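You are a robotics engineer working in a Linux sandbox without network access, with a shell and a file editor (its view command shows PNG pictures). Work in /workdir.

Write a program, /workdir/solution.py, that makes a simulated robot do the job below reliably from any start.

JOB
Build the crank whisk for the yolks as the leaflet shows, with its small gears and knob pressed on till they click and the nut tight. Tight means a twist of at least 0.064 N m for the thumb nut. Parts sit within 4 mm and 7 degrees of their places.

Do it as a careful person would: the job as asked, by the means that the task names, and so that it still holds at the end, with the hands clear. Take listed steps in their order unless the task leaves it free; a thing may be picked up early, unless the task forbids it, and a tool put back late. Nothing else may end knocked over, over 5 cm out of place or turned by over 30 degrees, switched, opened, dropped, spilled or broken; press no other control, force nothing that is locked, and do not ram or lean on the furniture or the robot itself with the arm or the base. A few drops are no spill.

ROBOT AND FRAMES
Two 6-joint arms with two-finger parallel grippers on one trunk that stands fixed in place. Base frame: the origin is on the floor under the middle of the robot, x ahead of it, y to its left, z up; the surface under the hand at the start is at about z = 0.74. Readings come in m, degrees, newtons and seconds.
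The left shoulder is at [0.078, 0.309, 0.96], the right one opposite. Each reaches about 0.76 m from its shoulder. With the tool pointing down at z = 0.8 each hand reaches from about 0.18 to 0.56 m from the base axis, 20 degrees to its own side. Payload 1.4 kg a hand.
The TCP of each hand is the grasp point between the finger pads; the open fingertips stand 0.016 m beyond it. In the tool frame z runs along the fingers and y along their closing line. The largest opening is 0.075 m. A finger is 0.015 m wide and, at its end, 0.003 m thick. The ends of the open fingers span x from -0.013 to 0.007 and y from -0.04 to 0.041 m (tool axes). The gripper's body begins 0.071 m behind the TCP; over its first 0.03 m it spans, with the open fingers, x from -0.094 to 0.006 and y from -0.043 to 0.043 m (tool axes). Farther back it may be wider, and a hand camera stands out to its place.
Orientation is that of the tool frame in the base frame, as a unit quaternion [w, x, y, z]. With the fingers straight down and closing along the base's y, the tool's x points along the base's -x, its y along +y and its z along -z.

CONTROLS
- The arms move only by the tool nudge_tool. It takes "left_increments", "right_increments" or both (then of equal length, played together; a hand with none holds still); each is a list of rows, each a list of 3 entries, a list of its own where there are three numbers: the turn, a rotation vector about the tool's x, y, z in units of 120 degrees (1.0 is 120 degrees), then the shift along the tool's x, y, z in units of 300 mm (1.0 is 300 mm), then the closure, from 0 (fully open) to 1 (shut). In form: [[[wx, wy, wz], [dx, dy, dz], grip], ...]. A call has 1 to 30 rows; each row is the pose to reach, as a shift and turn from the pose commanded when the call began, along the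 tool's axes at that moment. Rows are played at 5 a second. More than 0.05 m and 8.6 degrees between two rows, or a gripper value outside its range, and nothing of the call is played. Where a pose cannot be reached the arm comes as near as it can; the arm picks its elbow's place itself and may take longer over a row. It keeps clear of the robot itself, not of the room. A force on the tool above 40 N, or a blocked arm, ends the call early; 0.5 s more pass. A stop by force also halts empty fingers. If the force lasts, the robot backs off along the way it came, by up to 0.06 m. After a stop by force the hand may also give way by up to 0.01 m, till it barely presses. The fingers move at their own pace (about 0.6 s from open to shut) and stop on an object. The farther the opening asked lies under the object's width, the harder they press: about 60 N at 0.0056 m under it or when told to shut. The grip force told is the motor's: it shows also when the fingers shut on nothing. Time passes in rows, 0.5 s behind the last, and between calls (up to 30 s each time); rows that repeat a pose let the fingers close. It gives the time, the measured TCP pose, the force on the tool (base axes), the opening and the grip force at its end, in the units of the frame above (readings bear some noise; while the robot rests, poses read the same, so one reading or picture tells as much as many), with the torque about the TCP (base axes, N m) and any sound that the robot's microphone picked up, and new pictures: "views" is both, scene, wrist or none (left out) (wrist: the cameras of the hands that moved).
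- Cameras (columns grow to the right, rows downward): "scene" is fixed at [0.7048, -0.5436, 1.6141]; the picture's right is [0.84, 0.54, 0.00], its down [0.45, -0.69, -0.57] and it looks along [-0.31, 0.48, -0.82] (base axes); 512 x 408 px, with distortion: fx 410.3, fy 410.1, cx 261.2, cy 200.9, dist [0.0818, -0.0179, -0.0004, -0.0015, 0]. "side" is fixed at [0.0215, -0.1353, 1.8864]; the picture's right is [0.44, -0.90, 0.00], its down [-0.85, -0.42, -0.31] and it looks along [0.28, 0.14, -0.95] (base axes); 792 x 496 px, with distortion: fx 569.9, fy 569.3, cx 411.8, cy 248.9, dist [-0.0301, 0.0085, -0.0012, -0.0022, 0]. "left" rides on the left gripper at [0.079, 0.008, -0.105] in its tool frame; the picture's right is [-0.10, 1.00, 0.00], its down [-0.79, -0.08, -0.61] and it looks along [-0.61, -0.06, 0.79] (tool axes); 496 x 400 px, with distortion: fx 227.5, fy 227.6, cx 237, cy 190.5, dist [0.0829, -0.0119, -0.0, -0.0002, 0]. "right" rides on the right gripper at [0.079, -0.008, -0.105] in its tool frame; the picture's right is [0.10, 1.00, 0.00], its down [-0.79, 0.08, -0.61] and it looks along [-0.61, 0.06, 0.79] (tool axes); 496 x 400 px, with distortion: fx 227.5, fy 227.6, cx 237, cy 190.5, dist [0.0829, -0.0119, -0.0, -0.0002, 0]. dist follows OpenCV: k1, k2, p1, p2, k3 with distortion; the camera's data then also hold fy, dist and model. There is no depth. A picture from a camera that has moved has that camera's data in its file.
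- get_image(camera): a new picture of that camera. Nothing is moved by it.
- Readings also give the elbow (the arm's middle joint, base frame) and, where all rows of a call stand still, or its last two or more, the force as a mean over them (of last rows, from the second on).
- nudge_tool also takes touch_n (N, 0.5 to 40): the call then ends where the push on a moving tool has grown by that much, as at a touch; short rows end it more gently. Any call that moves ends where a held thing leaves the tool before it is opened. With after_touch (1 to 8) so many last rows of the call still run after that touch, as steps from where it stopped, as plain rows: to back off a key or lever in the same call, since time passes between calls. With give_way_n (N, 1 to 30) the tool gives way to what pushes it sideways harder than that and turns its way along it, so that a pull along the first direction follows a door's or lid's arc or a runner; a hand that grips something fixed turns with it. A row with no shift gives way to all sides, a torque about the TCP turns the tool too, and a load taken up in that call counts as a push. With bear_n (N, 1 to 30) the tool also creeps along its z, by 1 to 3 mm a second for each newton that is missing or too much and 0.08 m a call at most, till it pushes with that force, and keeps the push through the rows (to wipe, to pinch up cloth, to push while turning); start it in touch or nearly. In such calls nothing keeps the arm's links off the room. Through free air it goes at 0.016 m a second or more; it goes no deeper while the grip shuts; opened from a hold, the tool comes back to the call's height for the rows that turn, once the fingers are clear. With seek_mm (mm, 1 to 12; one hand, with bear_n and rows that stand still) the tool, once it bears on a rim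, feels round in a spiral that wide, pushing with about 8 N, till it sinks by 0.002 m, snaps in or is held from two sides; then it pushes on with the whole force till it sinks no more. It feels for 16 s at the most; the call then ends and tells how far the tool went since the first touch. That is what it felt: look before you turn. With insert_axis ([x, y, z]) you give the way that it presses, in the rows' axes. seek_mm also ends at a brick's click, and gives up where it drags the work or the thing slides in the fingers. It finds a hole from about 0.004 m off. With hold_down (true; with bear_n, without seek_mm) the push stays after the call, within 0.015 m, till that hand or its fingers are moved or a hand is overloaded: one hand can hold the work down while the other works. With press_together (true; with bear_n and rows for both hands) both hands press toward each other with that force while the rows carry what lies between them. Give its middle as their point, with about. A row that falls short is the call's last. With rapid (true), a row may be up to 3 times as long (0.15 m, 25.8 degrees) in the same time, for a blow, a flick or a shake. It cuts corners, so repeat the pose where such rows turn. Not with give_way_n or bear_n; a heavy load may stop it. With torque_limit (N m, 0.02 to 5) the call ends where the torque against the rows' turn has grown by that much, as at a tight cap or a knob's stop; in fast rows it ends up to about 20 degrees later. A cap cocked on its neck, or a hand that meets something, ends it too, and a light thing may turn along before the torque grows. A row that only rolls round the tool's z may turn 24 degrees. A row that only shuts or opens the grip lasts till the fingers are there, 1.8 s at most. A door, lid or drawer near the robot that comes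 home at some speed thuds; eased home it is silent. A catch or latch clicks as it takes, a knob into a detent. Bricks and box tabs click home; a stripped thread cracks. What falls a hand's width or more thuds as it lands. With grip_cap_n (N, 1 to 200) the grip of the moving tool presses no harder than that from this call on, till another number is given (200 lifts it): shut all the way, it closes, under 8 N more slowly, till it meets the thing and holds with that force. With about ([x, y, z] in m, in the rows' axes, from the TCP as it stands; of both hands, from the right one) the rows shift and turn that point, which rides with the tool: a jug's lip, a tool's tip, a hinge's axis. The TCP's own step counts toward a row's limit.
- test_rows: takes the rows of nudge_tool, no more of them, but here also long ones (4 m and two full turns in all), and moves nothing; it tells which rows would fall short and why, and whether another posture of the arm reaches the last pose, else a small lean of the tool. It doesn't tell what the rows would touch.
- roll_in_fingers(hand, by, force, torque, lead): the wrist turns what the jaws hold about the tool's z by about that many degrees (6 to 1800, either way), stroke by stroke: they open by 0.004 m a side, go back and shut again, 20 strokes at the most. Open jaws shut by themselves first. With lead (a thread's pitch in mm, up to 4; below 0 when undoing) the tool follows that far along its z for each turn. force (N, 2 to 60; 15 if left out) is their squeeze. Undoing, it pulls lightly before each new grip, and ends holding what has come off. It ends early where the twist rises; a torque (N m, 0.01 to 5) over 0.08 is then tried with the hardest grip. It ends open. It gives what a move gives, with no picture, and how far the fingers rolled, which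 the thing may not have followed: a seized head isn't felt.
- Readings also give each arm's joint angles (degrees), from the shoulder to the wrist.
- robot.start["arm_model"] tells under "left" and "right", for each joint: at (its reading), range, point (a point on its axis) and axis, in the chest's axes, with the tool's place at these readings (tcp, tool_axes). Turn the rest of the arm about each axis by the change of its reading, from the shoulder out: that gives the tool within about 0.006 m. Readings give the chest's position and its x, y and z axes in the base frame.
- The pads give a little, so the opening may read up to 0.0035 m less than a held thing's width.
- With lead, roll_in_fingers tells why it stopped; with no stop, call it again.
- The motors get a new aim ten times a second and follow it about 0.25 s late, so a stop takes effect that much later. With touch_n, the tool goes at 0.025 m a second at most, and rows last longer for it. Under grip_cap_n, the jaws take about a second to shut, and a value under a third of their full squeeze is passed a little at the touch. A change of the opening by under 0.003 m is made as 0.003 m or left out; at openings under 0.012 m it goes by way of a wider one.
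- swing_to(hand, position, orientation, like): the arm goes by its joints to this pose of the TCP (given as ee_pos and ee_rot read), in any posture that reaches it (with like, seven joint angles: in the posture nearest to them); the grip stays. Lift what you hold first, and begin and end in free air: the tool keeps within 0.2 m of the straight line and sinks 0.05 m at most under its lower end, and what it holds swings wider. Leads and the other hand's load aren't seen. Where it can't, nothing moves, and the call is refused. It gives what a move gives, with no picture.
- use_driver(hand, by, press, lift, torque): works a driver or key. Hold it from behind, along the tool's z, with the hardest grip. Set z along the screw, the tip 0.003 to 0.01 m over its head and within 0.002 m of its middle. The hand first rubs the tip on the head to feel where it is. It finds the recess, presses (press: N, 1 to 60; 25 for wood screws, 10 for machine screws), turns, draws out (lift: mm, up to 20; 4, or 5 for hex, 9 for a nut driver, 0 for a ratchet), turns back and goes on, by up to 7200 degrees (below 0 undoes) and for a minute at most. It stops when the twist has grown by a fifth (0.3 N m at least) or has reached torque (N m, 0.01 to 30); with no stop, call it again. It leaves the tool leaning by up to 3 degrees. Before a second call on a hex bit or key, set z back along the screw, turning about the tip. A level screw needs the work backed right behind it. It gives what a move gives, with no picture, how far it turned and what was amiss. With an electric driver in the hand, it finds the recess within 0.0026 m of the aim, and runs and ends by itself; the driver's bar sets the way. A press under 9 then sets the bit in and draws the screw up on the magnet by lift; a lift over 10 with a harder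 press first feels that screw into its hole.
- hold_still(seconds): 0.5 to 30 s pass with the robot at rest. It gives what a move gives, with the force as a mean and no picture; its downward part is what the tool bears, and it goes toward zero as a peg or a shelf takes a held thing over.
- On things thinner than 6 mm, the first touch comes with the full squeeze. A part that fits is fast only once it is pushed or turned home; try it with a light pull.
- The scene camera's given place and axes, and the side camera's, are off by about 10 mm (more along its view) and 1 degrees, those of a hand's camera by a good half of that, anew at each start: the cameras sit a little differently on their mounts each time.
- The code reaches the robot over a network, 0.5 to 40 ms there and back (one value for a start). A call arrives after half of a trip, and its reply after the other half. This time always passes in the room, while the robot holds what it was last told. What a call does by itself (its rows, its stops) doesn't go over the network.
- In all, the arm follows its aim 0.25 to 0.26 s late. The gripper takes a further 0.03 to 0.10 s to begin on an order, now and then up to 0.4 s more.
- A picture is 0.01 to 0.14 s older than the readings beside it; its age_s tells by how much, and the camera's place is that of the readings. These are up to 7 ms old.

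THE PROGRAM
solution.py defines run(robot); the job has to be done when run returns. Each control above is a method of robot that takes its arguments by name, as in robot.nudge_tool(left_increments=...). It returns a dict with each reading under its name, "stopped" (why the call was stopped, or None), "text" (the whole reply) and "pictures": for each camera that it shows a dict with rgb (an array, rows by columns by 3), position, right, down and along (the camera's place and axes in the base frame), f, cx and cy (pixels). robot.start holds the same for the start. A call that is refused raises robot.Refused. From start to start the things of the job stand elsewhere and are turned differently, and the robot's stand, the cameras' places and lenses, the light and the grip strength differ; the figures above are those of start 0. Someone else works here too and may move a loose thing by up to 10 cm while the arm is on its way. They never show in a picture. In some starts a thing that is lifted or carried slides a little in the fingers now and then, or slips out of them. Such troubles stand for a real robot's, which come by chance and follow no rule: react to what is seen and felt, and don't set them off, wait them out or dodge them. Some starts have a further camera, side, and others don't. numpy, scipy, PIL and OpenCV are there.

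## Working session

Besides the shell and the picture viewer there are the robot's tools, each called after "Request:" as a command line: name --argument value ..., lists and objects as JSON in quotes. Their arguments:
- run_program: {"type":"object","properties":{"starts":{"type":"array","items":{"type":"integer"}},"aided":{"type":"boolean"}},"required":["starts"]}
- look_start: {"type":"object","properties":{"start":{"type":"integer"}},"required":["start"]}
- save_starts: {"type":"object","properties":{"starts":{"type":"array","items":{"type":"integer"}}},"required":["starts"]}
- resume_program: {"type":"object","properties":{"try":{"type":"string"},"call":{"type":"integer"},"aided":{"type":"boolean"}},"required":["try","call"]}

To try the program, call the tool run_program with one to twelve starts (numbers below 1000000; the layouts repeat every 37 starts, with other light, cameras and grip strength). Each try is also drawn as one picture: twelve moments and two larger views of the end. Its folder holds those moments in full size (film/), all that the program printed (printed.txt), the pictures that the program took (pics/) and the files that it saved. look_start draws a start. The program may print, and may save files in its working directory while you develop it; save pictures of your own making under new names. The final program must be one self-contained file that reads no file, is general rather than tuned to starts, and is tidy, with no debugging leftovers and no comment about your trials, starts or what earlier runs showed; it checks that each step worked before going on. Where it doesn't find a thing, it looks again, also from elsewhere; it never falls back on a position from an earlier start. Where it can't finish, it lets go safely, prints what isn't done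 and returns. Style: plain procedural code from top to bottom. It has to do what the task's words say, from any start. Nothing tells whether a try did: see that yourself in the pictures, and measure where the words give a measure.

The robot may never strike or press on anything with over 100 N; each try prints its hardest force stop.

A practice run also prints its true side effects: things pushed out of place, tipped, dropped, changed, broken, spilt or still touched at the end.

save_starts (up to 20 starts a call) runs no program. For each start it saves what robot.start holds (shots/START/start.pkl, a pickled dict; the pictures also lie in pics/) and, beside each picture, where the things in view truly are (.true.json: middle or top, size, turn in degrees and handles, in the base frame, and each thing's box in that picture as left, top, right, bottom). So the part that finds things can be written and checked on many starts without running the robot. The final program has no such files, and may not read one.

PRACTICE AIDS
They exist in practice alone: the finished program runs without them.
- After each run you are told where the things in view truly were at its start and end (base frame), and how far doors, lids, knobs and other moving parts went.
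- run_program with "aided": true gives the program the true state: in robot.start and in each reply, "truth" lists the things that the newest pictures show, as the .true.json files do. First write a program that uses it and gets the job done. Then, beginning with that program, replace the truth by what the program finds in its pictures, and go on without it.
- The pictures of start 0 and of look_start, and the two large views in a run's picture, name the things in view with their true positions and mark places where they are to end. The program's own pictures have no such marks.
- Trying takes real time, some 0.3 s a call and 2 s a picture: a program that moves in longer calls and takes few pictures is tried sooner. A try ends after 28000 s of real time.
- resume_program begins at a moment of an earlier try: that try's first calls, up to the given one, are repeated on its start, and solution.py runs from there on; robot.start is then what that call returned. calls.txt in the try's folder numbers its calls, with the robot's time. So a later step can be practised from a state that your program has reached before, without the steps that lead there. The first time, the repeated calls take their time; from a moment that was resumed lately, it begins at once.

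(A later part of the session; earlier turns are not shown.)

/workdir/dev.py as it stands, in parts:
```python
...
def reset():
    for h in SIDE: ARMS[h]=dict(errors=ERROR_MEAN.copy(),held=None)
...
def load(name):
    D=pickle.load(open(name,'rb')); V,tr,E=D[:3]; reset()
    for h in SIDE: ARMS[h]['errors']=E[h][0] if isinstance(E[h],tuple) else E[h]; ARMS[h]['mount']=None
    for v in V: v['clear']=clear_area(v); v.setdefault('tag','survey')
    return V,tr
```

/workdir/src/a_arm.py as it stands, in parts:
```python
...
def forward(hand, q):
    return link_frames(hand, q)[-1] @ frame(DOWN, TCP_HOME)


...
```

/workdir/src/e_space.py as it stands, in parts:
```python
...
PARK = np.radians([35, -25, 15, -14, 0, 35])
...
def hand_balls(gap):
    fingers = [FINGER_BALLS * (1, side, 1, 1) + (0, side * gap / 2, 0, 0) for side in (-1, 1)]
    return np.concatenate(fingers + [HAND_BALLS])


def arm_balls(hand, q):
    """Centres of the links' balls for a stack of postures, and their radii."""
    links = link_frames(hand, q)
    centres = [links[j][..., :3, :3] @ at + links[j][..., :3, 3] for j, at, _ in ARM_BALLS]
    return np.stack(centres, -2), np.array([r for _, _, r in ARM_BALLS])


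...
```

```bash
cd /workdir
cat > t.py <<'EOF'
from dev import *
import re,collections
reset(); L=sum((pickle.load(open(f,'rb')) for f in glob.glob('runs/009_*/log.pkl')),[])
print(collections.Counter(re.sub(r'[-\d.]+','#',t)[:150] for q,t in L).most_common(8))
n=0
for q,t in L:
    if 'row 6' in t and 'meet' in t[t.index('row 6'):][:80] and n<45: n+=1; print(np.degrees(q).round(),forward('left',q)[:3,3],t[t.index('row 6'):][7:70])
EOF
python3 t.py
```

```text
[('every row is in reach', 593), ('left hand would fall short: row # (row #: joint # at its end (# is at the shoulder); short by # m and # degrees; another posture of the arm reaches th', 27), ("left hand would fall short: row # (row #: the arm would meet the robot's body; short by # m and # degrees; no clear posture reaches the last pose from", 22), ("left hand would fall short: row #, # (row #: the arm would meet the robot's body; short by # m and # degrees; no clear posture reaches the last pose f", 18), ("left hand would fall short: row # (row #: the arm can't take that pose from this posture; short by # m and # degrees; another posture of the arm reach", 11), ("left hand would fall short: row #, #, # (row #: the arm would meet the robot's body; short by # m and # degrees; no clear posture reaches the last pos", 8), ('left hand would fall short: row #, # (row #: joint # at its end (# is at the shoulder); short by # m and # degrees; another posture of the arm reaches', 5), ('left hand would fall short: row # (row #: the arm is stretched; short by # m and # degrees; another posture of the arm reaches the last pose)', 4)]
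[ -57.   24.   76. -158.   -8.  109.] [ 0.2  -0.03  0.84] row 6: the arm would meet the robot's body; short by 0.033 m an
[-10.  31.  51. -57. -59.  19.] [0.18 0.13 0.84] row 6: the arm would meet the robot's body; short by 0.016 m an
[ 16.   0.  70. -98. -26.  -5.] [0.29 0.3  0.79] row 6: the arm would meet the robot's body; short by 0.031 m an
[ -67.   46.   25. -136.   10.   88.] [ 0.27 -0.23  0.83] row 6: the arm would meet the robot's body; short by 0.04 m and
[ 22.  24.  55. -74.  48. -42.] [0.18 0.5  0.81] row 6: the arm would meet the robot's body; short by 0.004 m an
[-72.  29.  55. -57.  71.  39.] [0.24 0.22 0.83] row 6: the arm would meet the robot's body; short by 0.026 m an
[ -8.  21.  63. -38.  67. -38.] [0.17 0.45 0.92] row 6: the arm would meet the robot's body; short by 0.007 m an
[-80.  26.  53. -58.  63.  41.] [0.22 0.18 0.82] row 6: the arm would meet the robot's body; short by 0.034 m an
[ 33.   7.  52. -12. -20.  56.] [0.15 0.25 0.91] row 6: the arm would meet the robot's body; short by 0.019 m an
[ 20.   1.  75. -99.  14. -34.] [0.22 0.43 0.78] row 6: the arm would meet the robot's body; short by 0.014 m an
[ 25.  -1.  73. -92.   7.  19.] [0.23 0.39 0.77] row 6: the arm would meet the robot's body; short by 0.033 m an
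[ 71.  -7.  69. -77.  -4.  70.] [0.18 0.47 0.8 ] row 6: the arm would meet the robot's body; short by 0.044 m an
[-30. -24.  47. -29. -18. -84.] [0.21 0.2  0.91] row 6: the arm would meet the robot's body; short by 0.038 m an
[-40. -59.  46. -24.  23.  20.] [0.19 0.26 1.  ] row 6: the arm would meet the robot's body; short by 0.005 m an
[ 43.  12.  65. -86. -55.  -3.] [0.28 0.32 0.82] row 6: the arm would meet the robot's body; short by 0.015 m an
[-39.   6.  67. -47.  73. -77.] [0.27 0.35 0.94] row 6: the arm would meet the robot's body; short by 0.009 m an
[-16.  40.  41. -22.  43. 106.] [0.18 0.35 0.8 ] row 6: the arm would meet the robot's body; short by 0.033 m an
[ -20.   41.   26.  -14.  -35. -111.] [0.2  0.19 0.81] row 6: the arm would meet the robot's body; short by 0.051 m an
[-15.  -2.  56. -38. -39. -69.] [0.16 0.2  0.85] row 6: the arm would meet the robot's body; short by 0.022 m an
[ -48.   30.   65. -121.  -35.  106.] [0.15 0.   0.78] row 6: the arm would meet the robot's body; short by 0.067 m an
[ 14.  -5.  68. -70.  -2.  39.] [0.22 0.31 0.79] row 6: the arm would meet the robot's body; short by 0.006 m an
[-13. -14.  56. -20.  38.  92.] [0.17 0.34 0.88] row 6: the arm would meet the robot's body; short by 0.009 m an
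[-35. -34.  57. -16.  48.  97.] [0.2  0.32 0.92] row 6: the arm would meet the robot's body; short by 0.006 m an
[ 20.  54.  33. -23.  55. -78.] [0.18 0.51 0.82] row 6: the arm would meet the robot's body; short by 0.017 m an
```

```bash
cd /workdir && cat > t.py <<'EOF'
from dev import *
import re,itertools
reset(); L=sum((pickle.load(open(f,'rb')) for f in glob.glob('runs/009_*/log.pkl')),[])
P=[];N=[]
for q,t in L:
    m=re.search(r'short: row ([\d, ]+) \(row (\d)',t)
    if m and 'meet' in t: P.append(PARK+(q-PARK)*int(m[2])/6)
    if t.startswith('every'): N+=[q]
Q=np.array(P+N); y=np.r_[np.ones(len(P)),np.zeros(len(N))]>0
M=forward('left',Q); B=hand_balls(.075); C=B[:,:3]@np.swapaxes(M[:,:3,:3],1,2)+M[:,None,:3,3]; a,ra=arm_balls('left',Q)
own=(np.linalg.norm(C[:,:,None]-a[:,None,:7],axis=-1)-B[:,3,None]-ra[:7]).min(1)
C=np.concatenate([C,a[:,6:]],1); r=np.r_[B[:,3],ra[6:]]
base=np.array([[.06,s*.3,z] for s in(-1,1) for z in(.92,.96)]); db=(np.linalg.norm(C[:,:,None]-base,axis=-1)-r[:,None]-.05).min((1,2))
res=[]
for X,Z0,Z1,Y in itertools.product((.1,.12,.14,.16,.18,.2),(.6,.7,.75,.8,.85),(.87,.89),(.36,.42,.48)):
    d=np.abs(C-[X-.3,0,(Z0+Z1)/2])-[.3,Y,(Z1-Z0)/2]; ds=(np.linalg.norm(np.maximum(d,0),axis=-1)+np.minimum(d.max(-1),0)-r).min(1)
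    g=np.minimum(np.minimum(ds,db),own[:,:4].min(1)); res.append((((g<.01)!=y).sum(),X,Z0,Z1,Y,g,ds))
res.sort(key=lambda r:r[0]); print([r[:5] for r in res[:6]]); g,ds=res[0][5:]
print(np.sort(g[y])[-10:]*1000,np.sort(g[~y])[:20]*1000); print(np.sort(own[~y],0)[:3]*1000)
for k in np.flatnonzero(y&(g>.012)): print(np.degrees(Q[k]).round(),M[k,:3,3],own[k]*1000,ds[k],db[k])
EOF
python3 t.py
```

```text
[(np.int64(23), 0.14, 0.6, 0.87, 0.42), (np.int64(23), 0.14, 0.7, 0.87, 0.42), (np.int64(23), 0.14, 0.75, 0.87, 0.42), (np.int64(23), 0.14, 0.8, 0.87, 0.42), (np.int64(23), 0.16, 0.6, 0.87, 0.42), (np.int64(23), 0.16, 0.7, 0.87, 0.42)]
[11.65 12.96 15.75 17.68 18.66 19.26 20.19 20.46 25.81 44.06] [-20.26 -14.32 -14.04 -10.03  -1.77  -0.76  -0.15   5.97   7.8    7.81   9.54  10.48  13.22  14.    14.06  14.11  15.22  16.32  17.03  17.28]
[[-14.04   1.2   56.12  85.88  77.31  43.12  18.66]
 [ -1.77  25.5   75.48  92.62  83.27  51.84  25.44]
 [ -0.15  35.74  77.02 101.78  87.23  52.48  26.08]]
[ 22.  24.  55. -74.  48. -42.] [0.18 0.5  0.81] [ 83.86 122.08 169.84 211.83 193.47 147.24  97.5 ] 0.025814462569880223 0.08593862440976908
[ 29.  16.  39. -29.  -4. -80.] [0.2  0.41 0.83] [102.44 139.   165.56 196.42 169.92 122.05  75.51] 0.0192602644780195 0.09356956367414017
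[-29.  27.  52. -31.  53. -85.] [0.26 0.37 0.88] [ 81.23 114.88 157.74 187.68 154.81 113.73  76.73] 0.017682061570272002 0.04686206175503245
[ 16. -18.  53. -49. -50. -13.] [0.26 0.23 0.93] [ 34.87  92.61 157.36 209.08 185.77 136.79  88.41] 0.058202139851938256 0.012958961355824541
[-30. -24.  47. -29. -18. -84.] [0.21 0.2  0.91] [ 77.91 120.73 158.37 196.01 169.58 121.73  75.23] 0.044063186876291044 0.06632833668793141
[-24.   4.  59. -54.   4. -57.] [0.21 0.28 0.8 ] [ 96.14 130.25 178.13 220.94 188.96 139.76  91.01] 0.018657663406293636 0.06552645106213595
[-39.   6.  67. -47.  73. -77.] [0.27 0.35 0.94] [ 62.67  82.57 115.65 151.36 116.62  75.57  39.64] 0.02045628257565293 0.04658904519697282
[-54. -64.  58. -57.  22.  11.] [0.23 0.16 1.02] [ 51.6  115.28 181.42 223.22 190.55 141.23  92.29] 0.09405157261001264 0.015750326772257447
[ -20.   41.   26.  -14.  -35. -111.] [0.2  0.19 0.81] [110.37 118.81 149.42 177.94 154.05 107.11  62.29] 0.020188119685272416 0.11414690979486126
```

```bash
cd /workdir; ls; ls src runs; wc -l src/*
```

```text
__pycache__
ba0.py
ba1.py
ba2.py
ba3.py
build.sh
dev.py
dims.py
ev.py
kin0.py
meas.py
mont.py
pics
runs
shots
solution.py
src
start0
survey_design.py
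t.py
tmp
runs:
003_start1
004_start0
005_start0
005_start11
005_start23
006_start11
006_start28
006_start35
007_start0
007_start2
007_start35
008_start1
008_start12
008_start15
008_start19
008_start22
008_start25
008_start3
008_start30
008_start33
008_start4
008_start7
008_start9
009_start0
009_start1

src:
a_arm.py
b_calib.py
base.py
c_fit.py
d_parts.py
e_space.py
exp2.py
exp3.py
exp4.py
exp5.py
exp_cal.py
exp_move.py
f_find.py
  306 src/a_arm.py
  239 src/b_calib.py
   40 src/base.py
  236 src/c_fit.py
   90 src/d_parts.py
  162 src/e_space.py
   49 src/exp2.py
   53 src/exp3.py
   54 src/exp4.py
   13 src/exp5.py
   30 src/exp_cal.py
   13 src/exp_move.py
  245 src/f_find.py
 1530 total
```

```bash
cd /workdir; cat src/a_arm.py
```

```text
import numpy as np
import cv2
from scipy.ndimage import gaussian_filter1d
from scipy.sparse import csr_matrix
from scipy.sparse.csgraph import dijkstra
from scipy.spatial import cKDTree
from scipy.spatial.transform import Rotation

TABLE = 0.74
SIDE = {"left": 1.0, "right": -1.0}
OTHER = {"left": "right", "right": "left"}
UP = np.array([0.0, 0.0, 1.0])
DOWN = np.diag([-1.0, 1.0, -1.0])

# The arm with its upper arm upright and the tool pointing down.
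JOINT_AXES = np.array([[0, 0, 1], [0, 1, 0], [0, 1, 0], [0, 1, 0], [1, 0, 0], [0, 0, 1]], float)
JOINT_POINTS = np.array([[0.06, 0, 0.96], [0.08, 0, 0.96], [0.08, 0, 1.224],
                         [0.325, 0, 1.284], [0.325, 0, 1.21], [0.325, 0, 1.21]])
TCP_HOME = np.array([0.281, 0, 1.0437])
JOINT_LOW = np.radians([-140, -80, -68, -172, -80, -114])
JOINT_HIGH = np.radians([140, 110, 78, -10, 80, 114])
LINK_MASSES = np.array([0, 1.5, 1.0, 0.45, 0.4, 0.7])
LINK_CENTRES = np.array([[0.06, 0, 0.94], [0.08, 0, 1.09], [0.2, 0, 1.27],
                         [0.36, 0, 1.25], [0.325, 0, 1.2], [0.325, 0, 1.12]])
FRICTION = np.radians([0.07, 0.35, 0.12, 0.13, 0.13, 0.13])
STIFFNESS = np.array([80, 80, 80, 10, 10, 10])
PLAY = np.radians([0.115, 0, 0, 0, 0, 0.035])
WRIST_PLAY = np.radians([0, 0, 0, 0.125, 0.1, 0])

# What separates the true arm from its readings: base shift and turn, joint offsets,
# camera shift and turn, sag per newton metre of joints 2 to 5, and a factor on the play.
ERROR_MEAN = np.r_[0, 0, 0, np.radians([0, -1, 0]), np.radians([0, 0.3, 0.3, 0, 0, 0]), np.zeros(6),
                   np.radians([0.037, 0.03, 0.33, 0.35]), 1.0]
ERROR_SPREAD = np.r_[0.012, 0.012, 0.003, np.radians([0.5, 0.5, 0.5]), np.radians([0.5, 0.5, 0.5, 3, 2, 1.5]),
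                     0.006, 0.006, 0.006, np.radians([0.8, 0.8, 0.8]),
                     np.radians([0.008, 0.02, 0.08, 0.1]), 0.15]

WORLD = {}
ARMS = {}


class Trouble(Exception):
    """A step did not go as planned."""


def unit(v):
    return np.asarray(v, float) / np.linalg.norm(v, axis=-1, keepdims=True)


def turn(v):
    """Rotation matrices of rotation vectors."""
    return Rotation.from_rotvec(v).as_matrix()


def turn_vector(R):
    return Rotation.from_matrix(R).as_rotvec()


def frame(R=np.eye(3), p=(0, 0, 0)):
    R = np.asarray(R)
    M = np.zeros(R.shape[:-2] + (4, 4))
    M[..., :3, :3], M[..., :3, 3], M[..., 3, 3] = R, p, 1
    return M


def inverse(M):
    R = np.swapaxes(M[..., :3, :3], -1, -2)
    return frame(R, -(R @ M[..., :3, 3:])[..., 0])


def place(M, points):
    return np.asarray(points) @ M[:3, :3].T + M[:3, 3]


def shifted(M, d):
    return frame(M[..., :3, :3], M[..., :3, 3] + d)


def yaw_turn(degrees):
    return turn(UP * np.radians(degrees))


def heading(v):
    return np.degrees(np.arctan2(v[1], v[0]))


def wrap(degrees):
    return (degrees + 180) % 360 - 180


def angle_between(a, b):
    return np.degrees(np.arccos(np.clip(unit(a) @ unit(b), -1, 1)))


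def tool_turn(yaw, pitch=0.0, roll=0.0):
    """Tool pointing down, leaning by pitch toward the heading yaw, with its camera behind it."""
    return Rotation.from_euler("ZYX", [yaw, -pitch, roll], degrees=True).as_matrix() @ DOWN


def between(A, B, share):
    w = turn_vector(A[:3, :3].T @ B[:3, :3])
    return frame(A[:3, :3] @ turn(w * share), A[:3, 3] + (B[:3, 3] - A[:3, 3]) * share)


def nudged(M, twist):
    """Poses shifted by the first half of a twist and turned in place by its second half."""
    return frame(turn(twist[..., 3:]) @ M[..., :3, :3], M[..., :3, 3] + twist[..., :3])


def twist_between(A, B):
    return np.concatenate([B[..., :3, 3] - A[..., :3, 3],
                           turn_vector(B[..., :3, :3] @ np.swapaxes(A[..., :3, :3], -1, -2))], -1)


def shoulder(hand):
    return np.array([0.06, 0.3 * SIDE[hand], 0.96])


def link_frames(hand, q):
    q = np.asarray(q)
    M, links = frame(p=(0, 0.3 * SIDE[hand], 0)), []
    for j in range(6):
        R = turn(q[..., j, None] * JOINT_AXES[j])
        M = M @ frame(R, JOINT_POINTS[j] - R @ JOINT_POINTS[j])
        links.append(M)
    return links


def forward(hand, q):
    return link_frames(hand, q)[-1] @ frame(DOWN, TCP_HOME)


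def backward(hand, M):
    """Joint angles for a read pose; beyond reach, the elbow's angle runs past its limit."""
    R = M[..., :3, :3]
    W = M[..., :3, 3] - 0.1663 * R[..., 2] - 0.044 * R[..., 0] - shoulder(hand)
    q1 = np.arctan2(W[..., 1], W[..., 0])
    Q = turn(-q1[..., None] * UP) @ R @ DOWN
    lean = np.arctan2(Q[..., 0, 2], Q[..., 2, 2])
    q5 = -np.arcsin(np.clip(Q[..., 1, 2], -1, 1))
    q6 = np.arctan2(Q[..., 1, 0], Q[..., 1, 1])
    r = np.hypot(W[..., 0], W[..., 1]) - 0.02 + 0.074 * np.sin(lean)
    z = W[..., 2] + 0.074 * np.cos(lean)
    a, b, d = 0.264, np.hypot(0.245, 0.06), np.hypot(r, z)
    q2 = np.arctan2(r, z) - np.arccos(np.clip((a * a + d * d - b * b) / (2 * a * d), -1, 1))
    q3 = np.pi / 2 + np.arctan2(0.06, 0.245) - np.arccos(np.clip((a * a + b * b - d * d) / (2 * a * b), -1, 1))
    return np.stack([q1, q2, q3, lean - q2 - q3, q5, q6], -1)


def gravity_torques(hand, q):
    links = link_frames(hand, q)
    moment, mass, torques = 0.0, 0.0, []
    for j in range(5, -1, -1):
        R, p = links[j][..., :3, :3], links[j][..., :3, 3]
        moment = moment + LINK_MASSES[j] * (R @ LINK_CENTRES[j] + p)
        mass += LINK_MASSES[j]
        lever = moment - mass * (R @ JOINT_POINTS[j] + p)
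        torques.append((np.cross(lever, -9.81 * UP) * (R @ JOINT_AXES[j])).sum(-1))
    return np.stack(torques[::-1], -1)


def true_tool(hand, q, play=0.0, errors=None):
    """Where the tool truly is when the motors read q."""
    e = ARMS[hand]["errors"] if errors is None else errors
    torques = gravity_torques(hand, q)
    q = q + e[6:12] + np.r_[0, e[18:22], 0] * torques + WRIST_PLAY * np.tanh(torques / 0.05) + e[22] * play
    R = turn(e[3:6])
    return frame(R, shoulder(hand) - R @ shoulder(hand) + e[:3]) @ forward(hand, q)


def camera_mount(hand, errors=None):
    e = np.zeros(23) if errors is None else errors
    R = Rotation.from_euler("ZYZ", [-174.4 * SIDE[hand], 37.727, -90.035], degrees=True).as_matrix()
    return frame(R, (0.0792, 0.0077 * SIDE[hand], -0.10477)) @ frame(turn(e[15:18]), e[12:15])


def joints_for(hand, M, play=0.0):
    """The motor angles that truly bring the tool to M (one pose or a stack of them)."""
    aim = M
    for _ in range(3):
        q = backward(hand, aim)
        aim = forward(hand, q) @ inverse(true_tool(hand, q, play)) @ M
    return backward(hand, aim)


def tool(hand):
    arm = ARMS[hand]
    return true_tool(hand, arm["q"], arm["play"])


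def camera_frame(picture):
    u, _, v = np.linalg.svd(np.array([picture["right"], picture["down"], picture["along"]]).T)
    return frame(u @ v, picture["position"])


def read_joints(hand, reply):
    picture = reply["pictures"].get(hand)
    if picture is not None:
        return backward(hand, camera_frame(picture) @ inverse(camera_mount(hand)))
    w, x, y, z = reply[hand + "_ee_rot"]
    return backward(hand, frame(Rotation.from_quat([x, y, z, w]).as_matrix(), reply[hand + "_ee_pos"]))


def take_readings(reply, hand, via=()):
    """Note a reply for the hand that moved; via are the joint angles that it passed."""
    arm = ARMS[hand]
    q = read_joints(hand, reply)
    way = [arm["q"]] + [v + (q - via[-1]) for v in via[:-1]] + [q]
    for a, b in zip(way, way[1:]):
        arm["play"] = np.clip(arm["play"] - (b - a), -PLAY, PLAY)
    arm.update(q=q, gap=reply[hand + "_finger_gap"], squeeze=reply[hand + "_finger_force"],
               force=np.array(reply[hand + "_force"]))
    WORLD["reply"] = reply


def begin(robot):
    WORLD.update(robot=robot, reply=robot.start)
    for hand in SIDE:
        q = read_joints(hand, robot.start)
        ARMS[hand] = dict(q=q, aim=q.copy(), play=np.zeros(6), sag=np.zeros(6), errors=ERROR_MEAN.copy(),
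                          grip=0.0, held=None)
        take_readings(robot.start, hand)


def grip_for(gap):
    return float(np.clip(1 - gap / 0.075, 0, 1))


def play_rows(hand, aims, grips, **options):
    """Send motor aims as the rows of one call."""
    arm = ARMS[hand]
    steps = inverse(forward(hand, arm["aim"])) @ forward(hand, np.array(aims))
    rows = [[(np.degrees(turn_vector(D[:3, :3])) / 120).tolist(), (D[:3, 3] / 0.3).tolist(), float(g)]
            for D, g in zip(steps, grips)]
    reply = WORLD["robot"].nudge_tool(**{hand + "_increments": rows}, **options)
    take_readings(reply, hand, [] if reply["stopped"] else list(aims))
    arm["aim"], arm["grip"] = np.array(aims[-1]), float(grips[-1])
    if reply["stopped"] or "out of reach" in reply["text"]:
        arm["aim"] = arm["q"].copy()
    return reply


def jacobian(hand, q, point):
    """How each joint shifts a point of the tool and turns the tool, as columns."""
    links = link_frames(hand, q)
    axes = np.array([M[:3, :3] @ axis for M, axis in zip(links, JOINT_AXES)])
    pivots = np.array([place(M, p) for M, p in zip(links, JOINT_POINTS)])
    return np.c_[np.cross(axes, point - pivots), axes].T


def row_count(hand, a, b, speed):
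    """Rows needed between two postures at a speed in metres per row."""
    poses = forward(hand, np.linspace(a, b, 21))
    steps = twist_between(poses[:-1], poses[1:])
    shift, angle = np.linalg.norm(steps[:, :3], axis=1).max(), np.degrees(np.linalg.norm(steps[:, 3:], axis=1).max())
    return int(np.ceil(max(1, 20 * shift / speed, 20 * angle / min(7.0, 400 * speed))))


def drive(hand, way, extra=0.0, free=True, grip=None, rest=1, **options):
    """Pass joint angles row by row, leading each joint by its friction, its play and its sag.

    extra is added to the aims, to push. After a move in free air the sag is reckoned anew.
    """
    arm = ARMS[hand]
    play, last, aims = arm["play"], arm["q"], []
    lead = np.clip(arm["aim"] - arm["q"] - arm["sag"], -FRICTION, FRICTION)
    for row in way:
        change = row - play - last
        moving = np.abs(change) > np.radians(0.02)
        play = np.where(moving, -PLAY * np.sign(change), play)
        lead = np.where(moving, FRICTION * np.sign(change), lead)
        last = np.where(moving, row - play, last)
        aims.append(last + lead + arm["sag"])
    aims = list(np.array(aims) + extra)
    aims += [aims[-1]] * rest
    for first in range(0, len(aims), 30):
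        part = aims[first:first + 30]
        reply = play_rows(hand, part, [arm["grip"] if grip is None else grip] * len(part), **options)
        if reply["stopped"]:
            return reply
    if free:
        arm["sag"] = arm["sag"] + 0.5 * (last - arm["q"])
    return reply


def swing(hand, postures, speed=0.035, **options):
    """Go by the joints through postures, easing into the last one."""
    way = [ARMS[hand]["q"]]
    for q in np.reshape(postures, (-1, 6)):
        way += list(np.linspace(way[-1], q, row_count(hand, way[-1], q, speed) + 1)[1:])
    ease = [way[-1] + (way[-2] - way[-1]) * share for share in (0.4, 0.1, 0)]
    return drive(hand, way[1:-1] + ease, **options)


def move(hand, goal, speed=0.012, **options):
    """Go in a straight line to a true tool pose, easing in."""
    here = tool(hand)
    count = row_count(hand, ARMS[hand]["q"], joints_for(hand, goal), speed)
    shares = np.r_[1:count, count - 0.4, count - 0.1, count] / count
    return drive(hand, joints_for(hand, np.array([between(here, goal, s) for s in shares])), **options)


def set_grip(hand, grip, cap=None, **options):
    if cap is not None:
        options["grip_cap_n"] = cap
    return play_rows(hand, [ARMS[hand]["aim"]] * 3, [grip] * 3, **options)
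```

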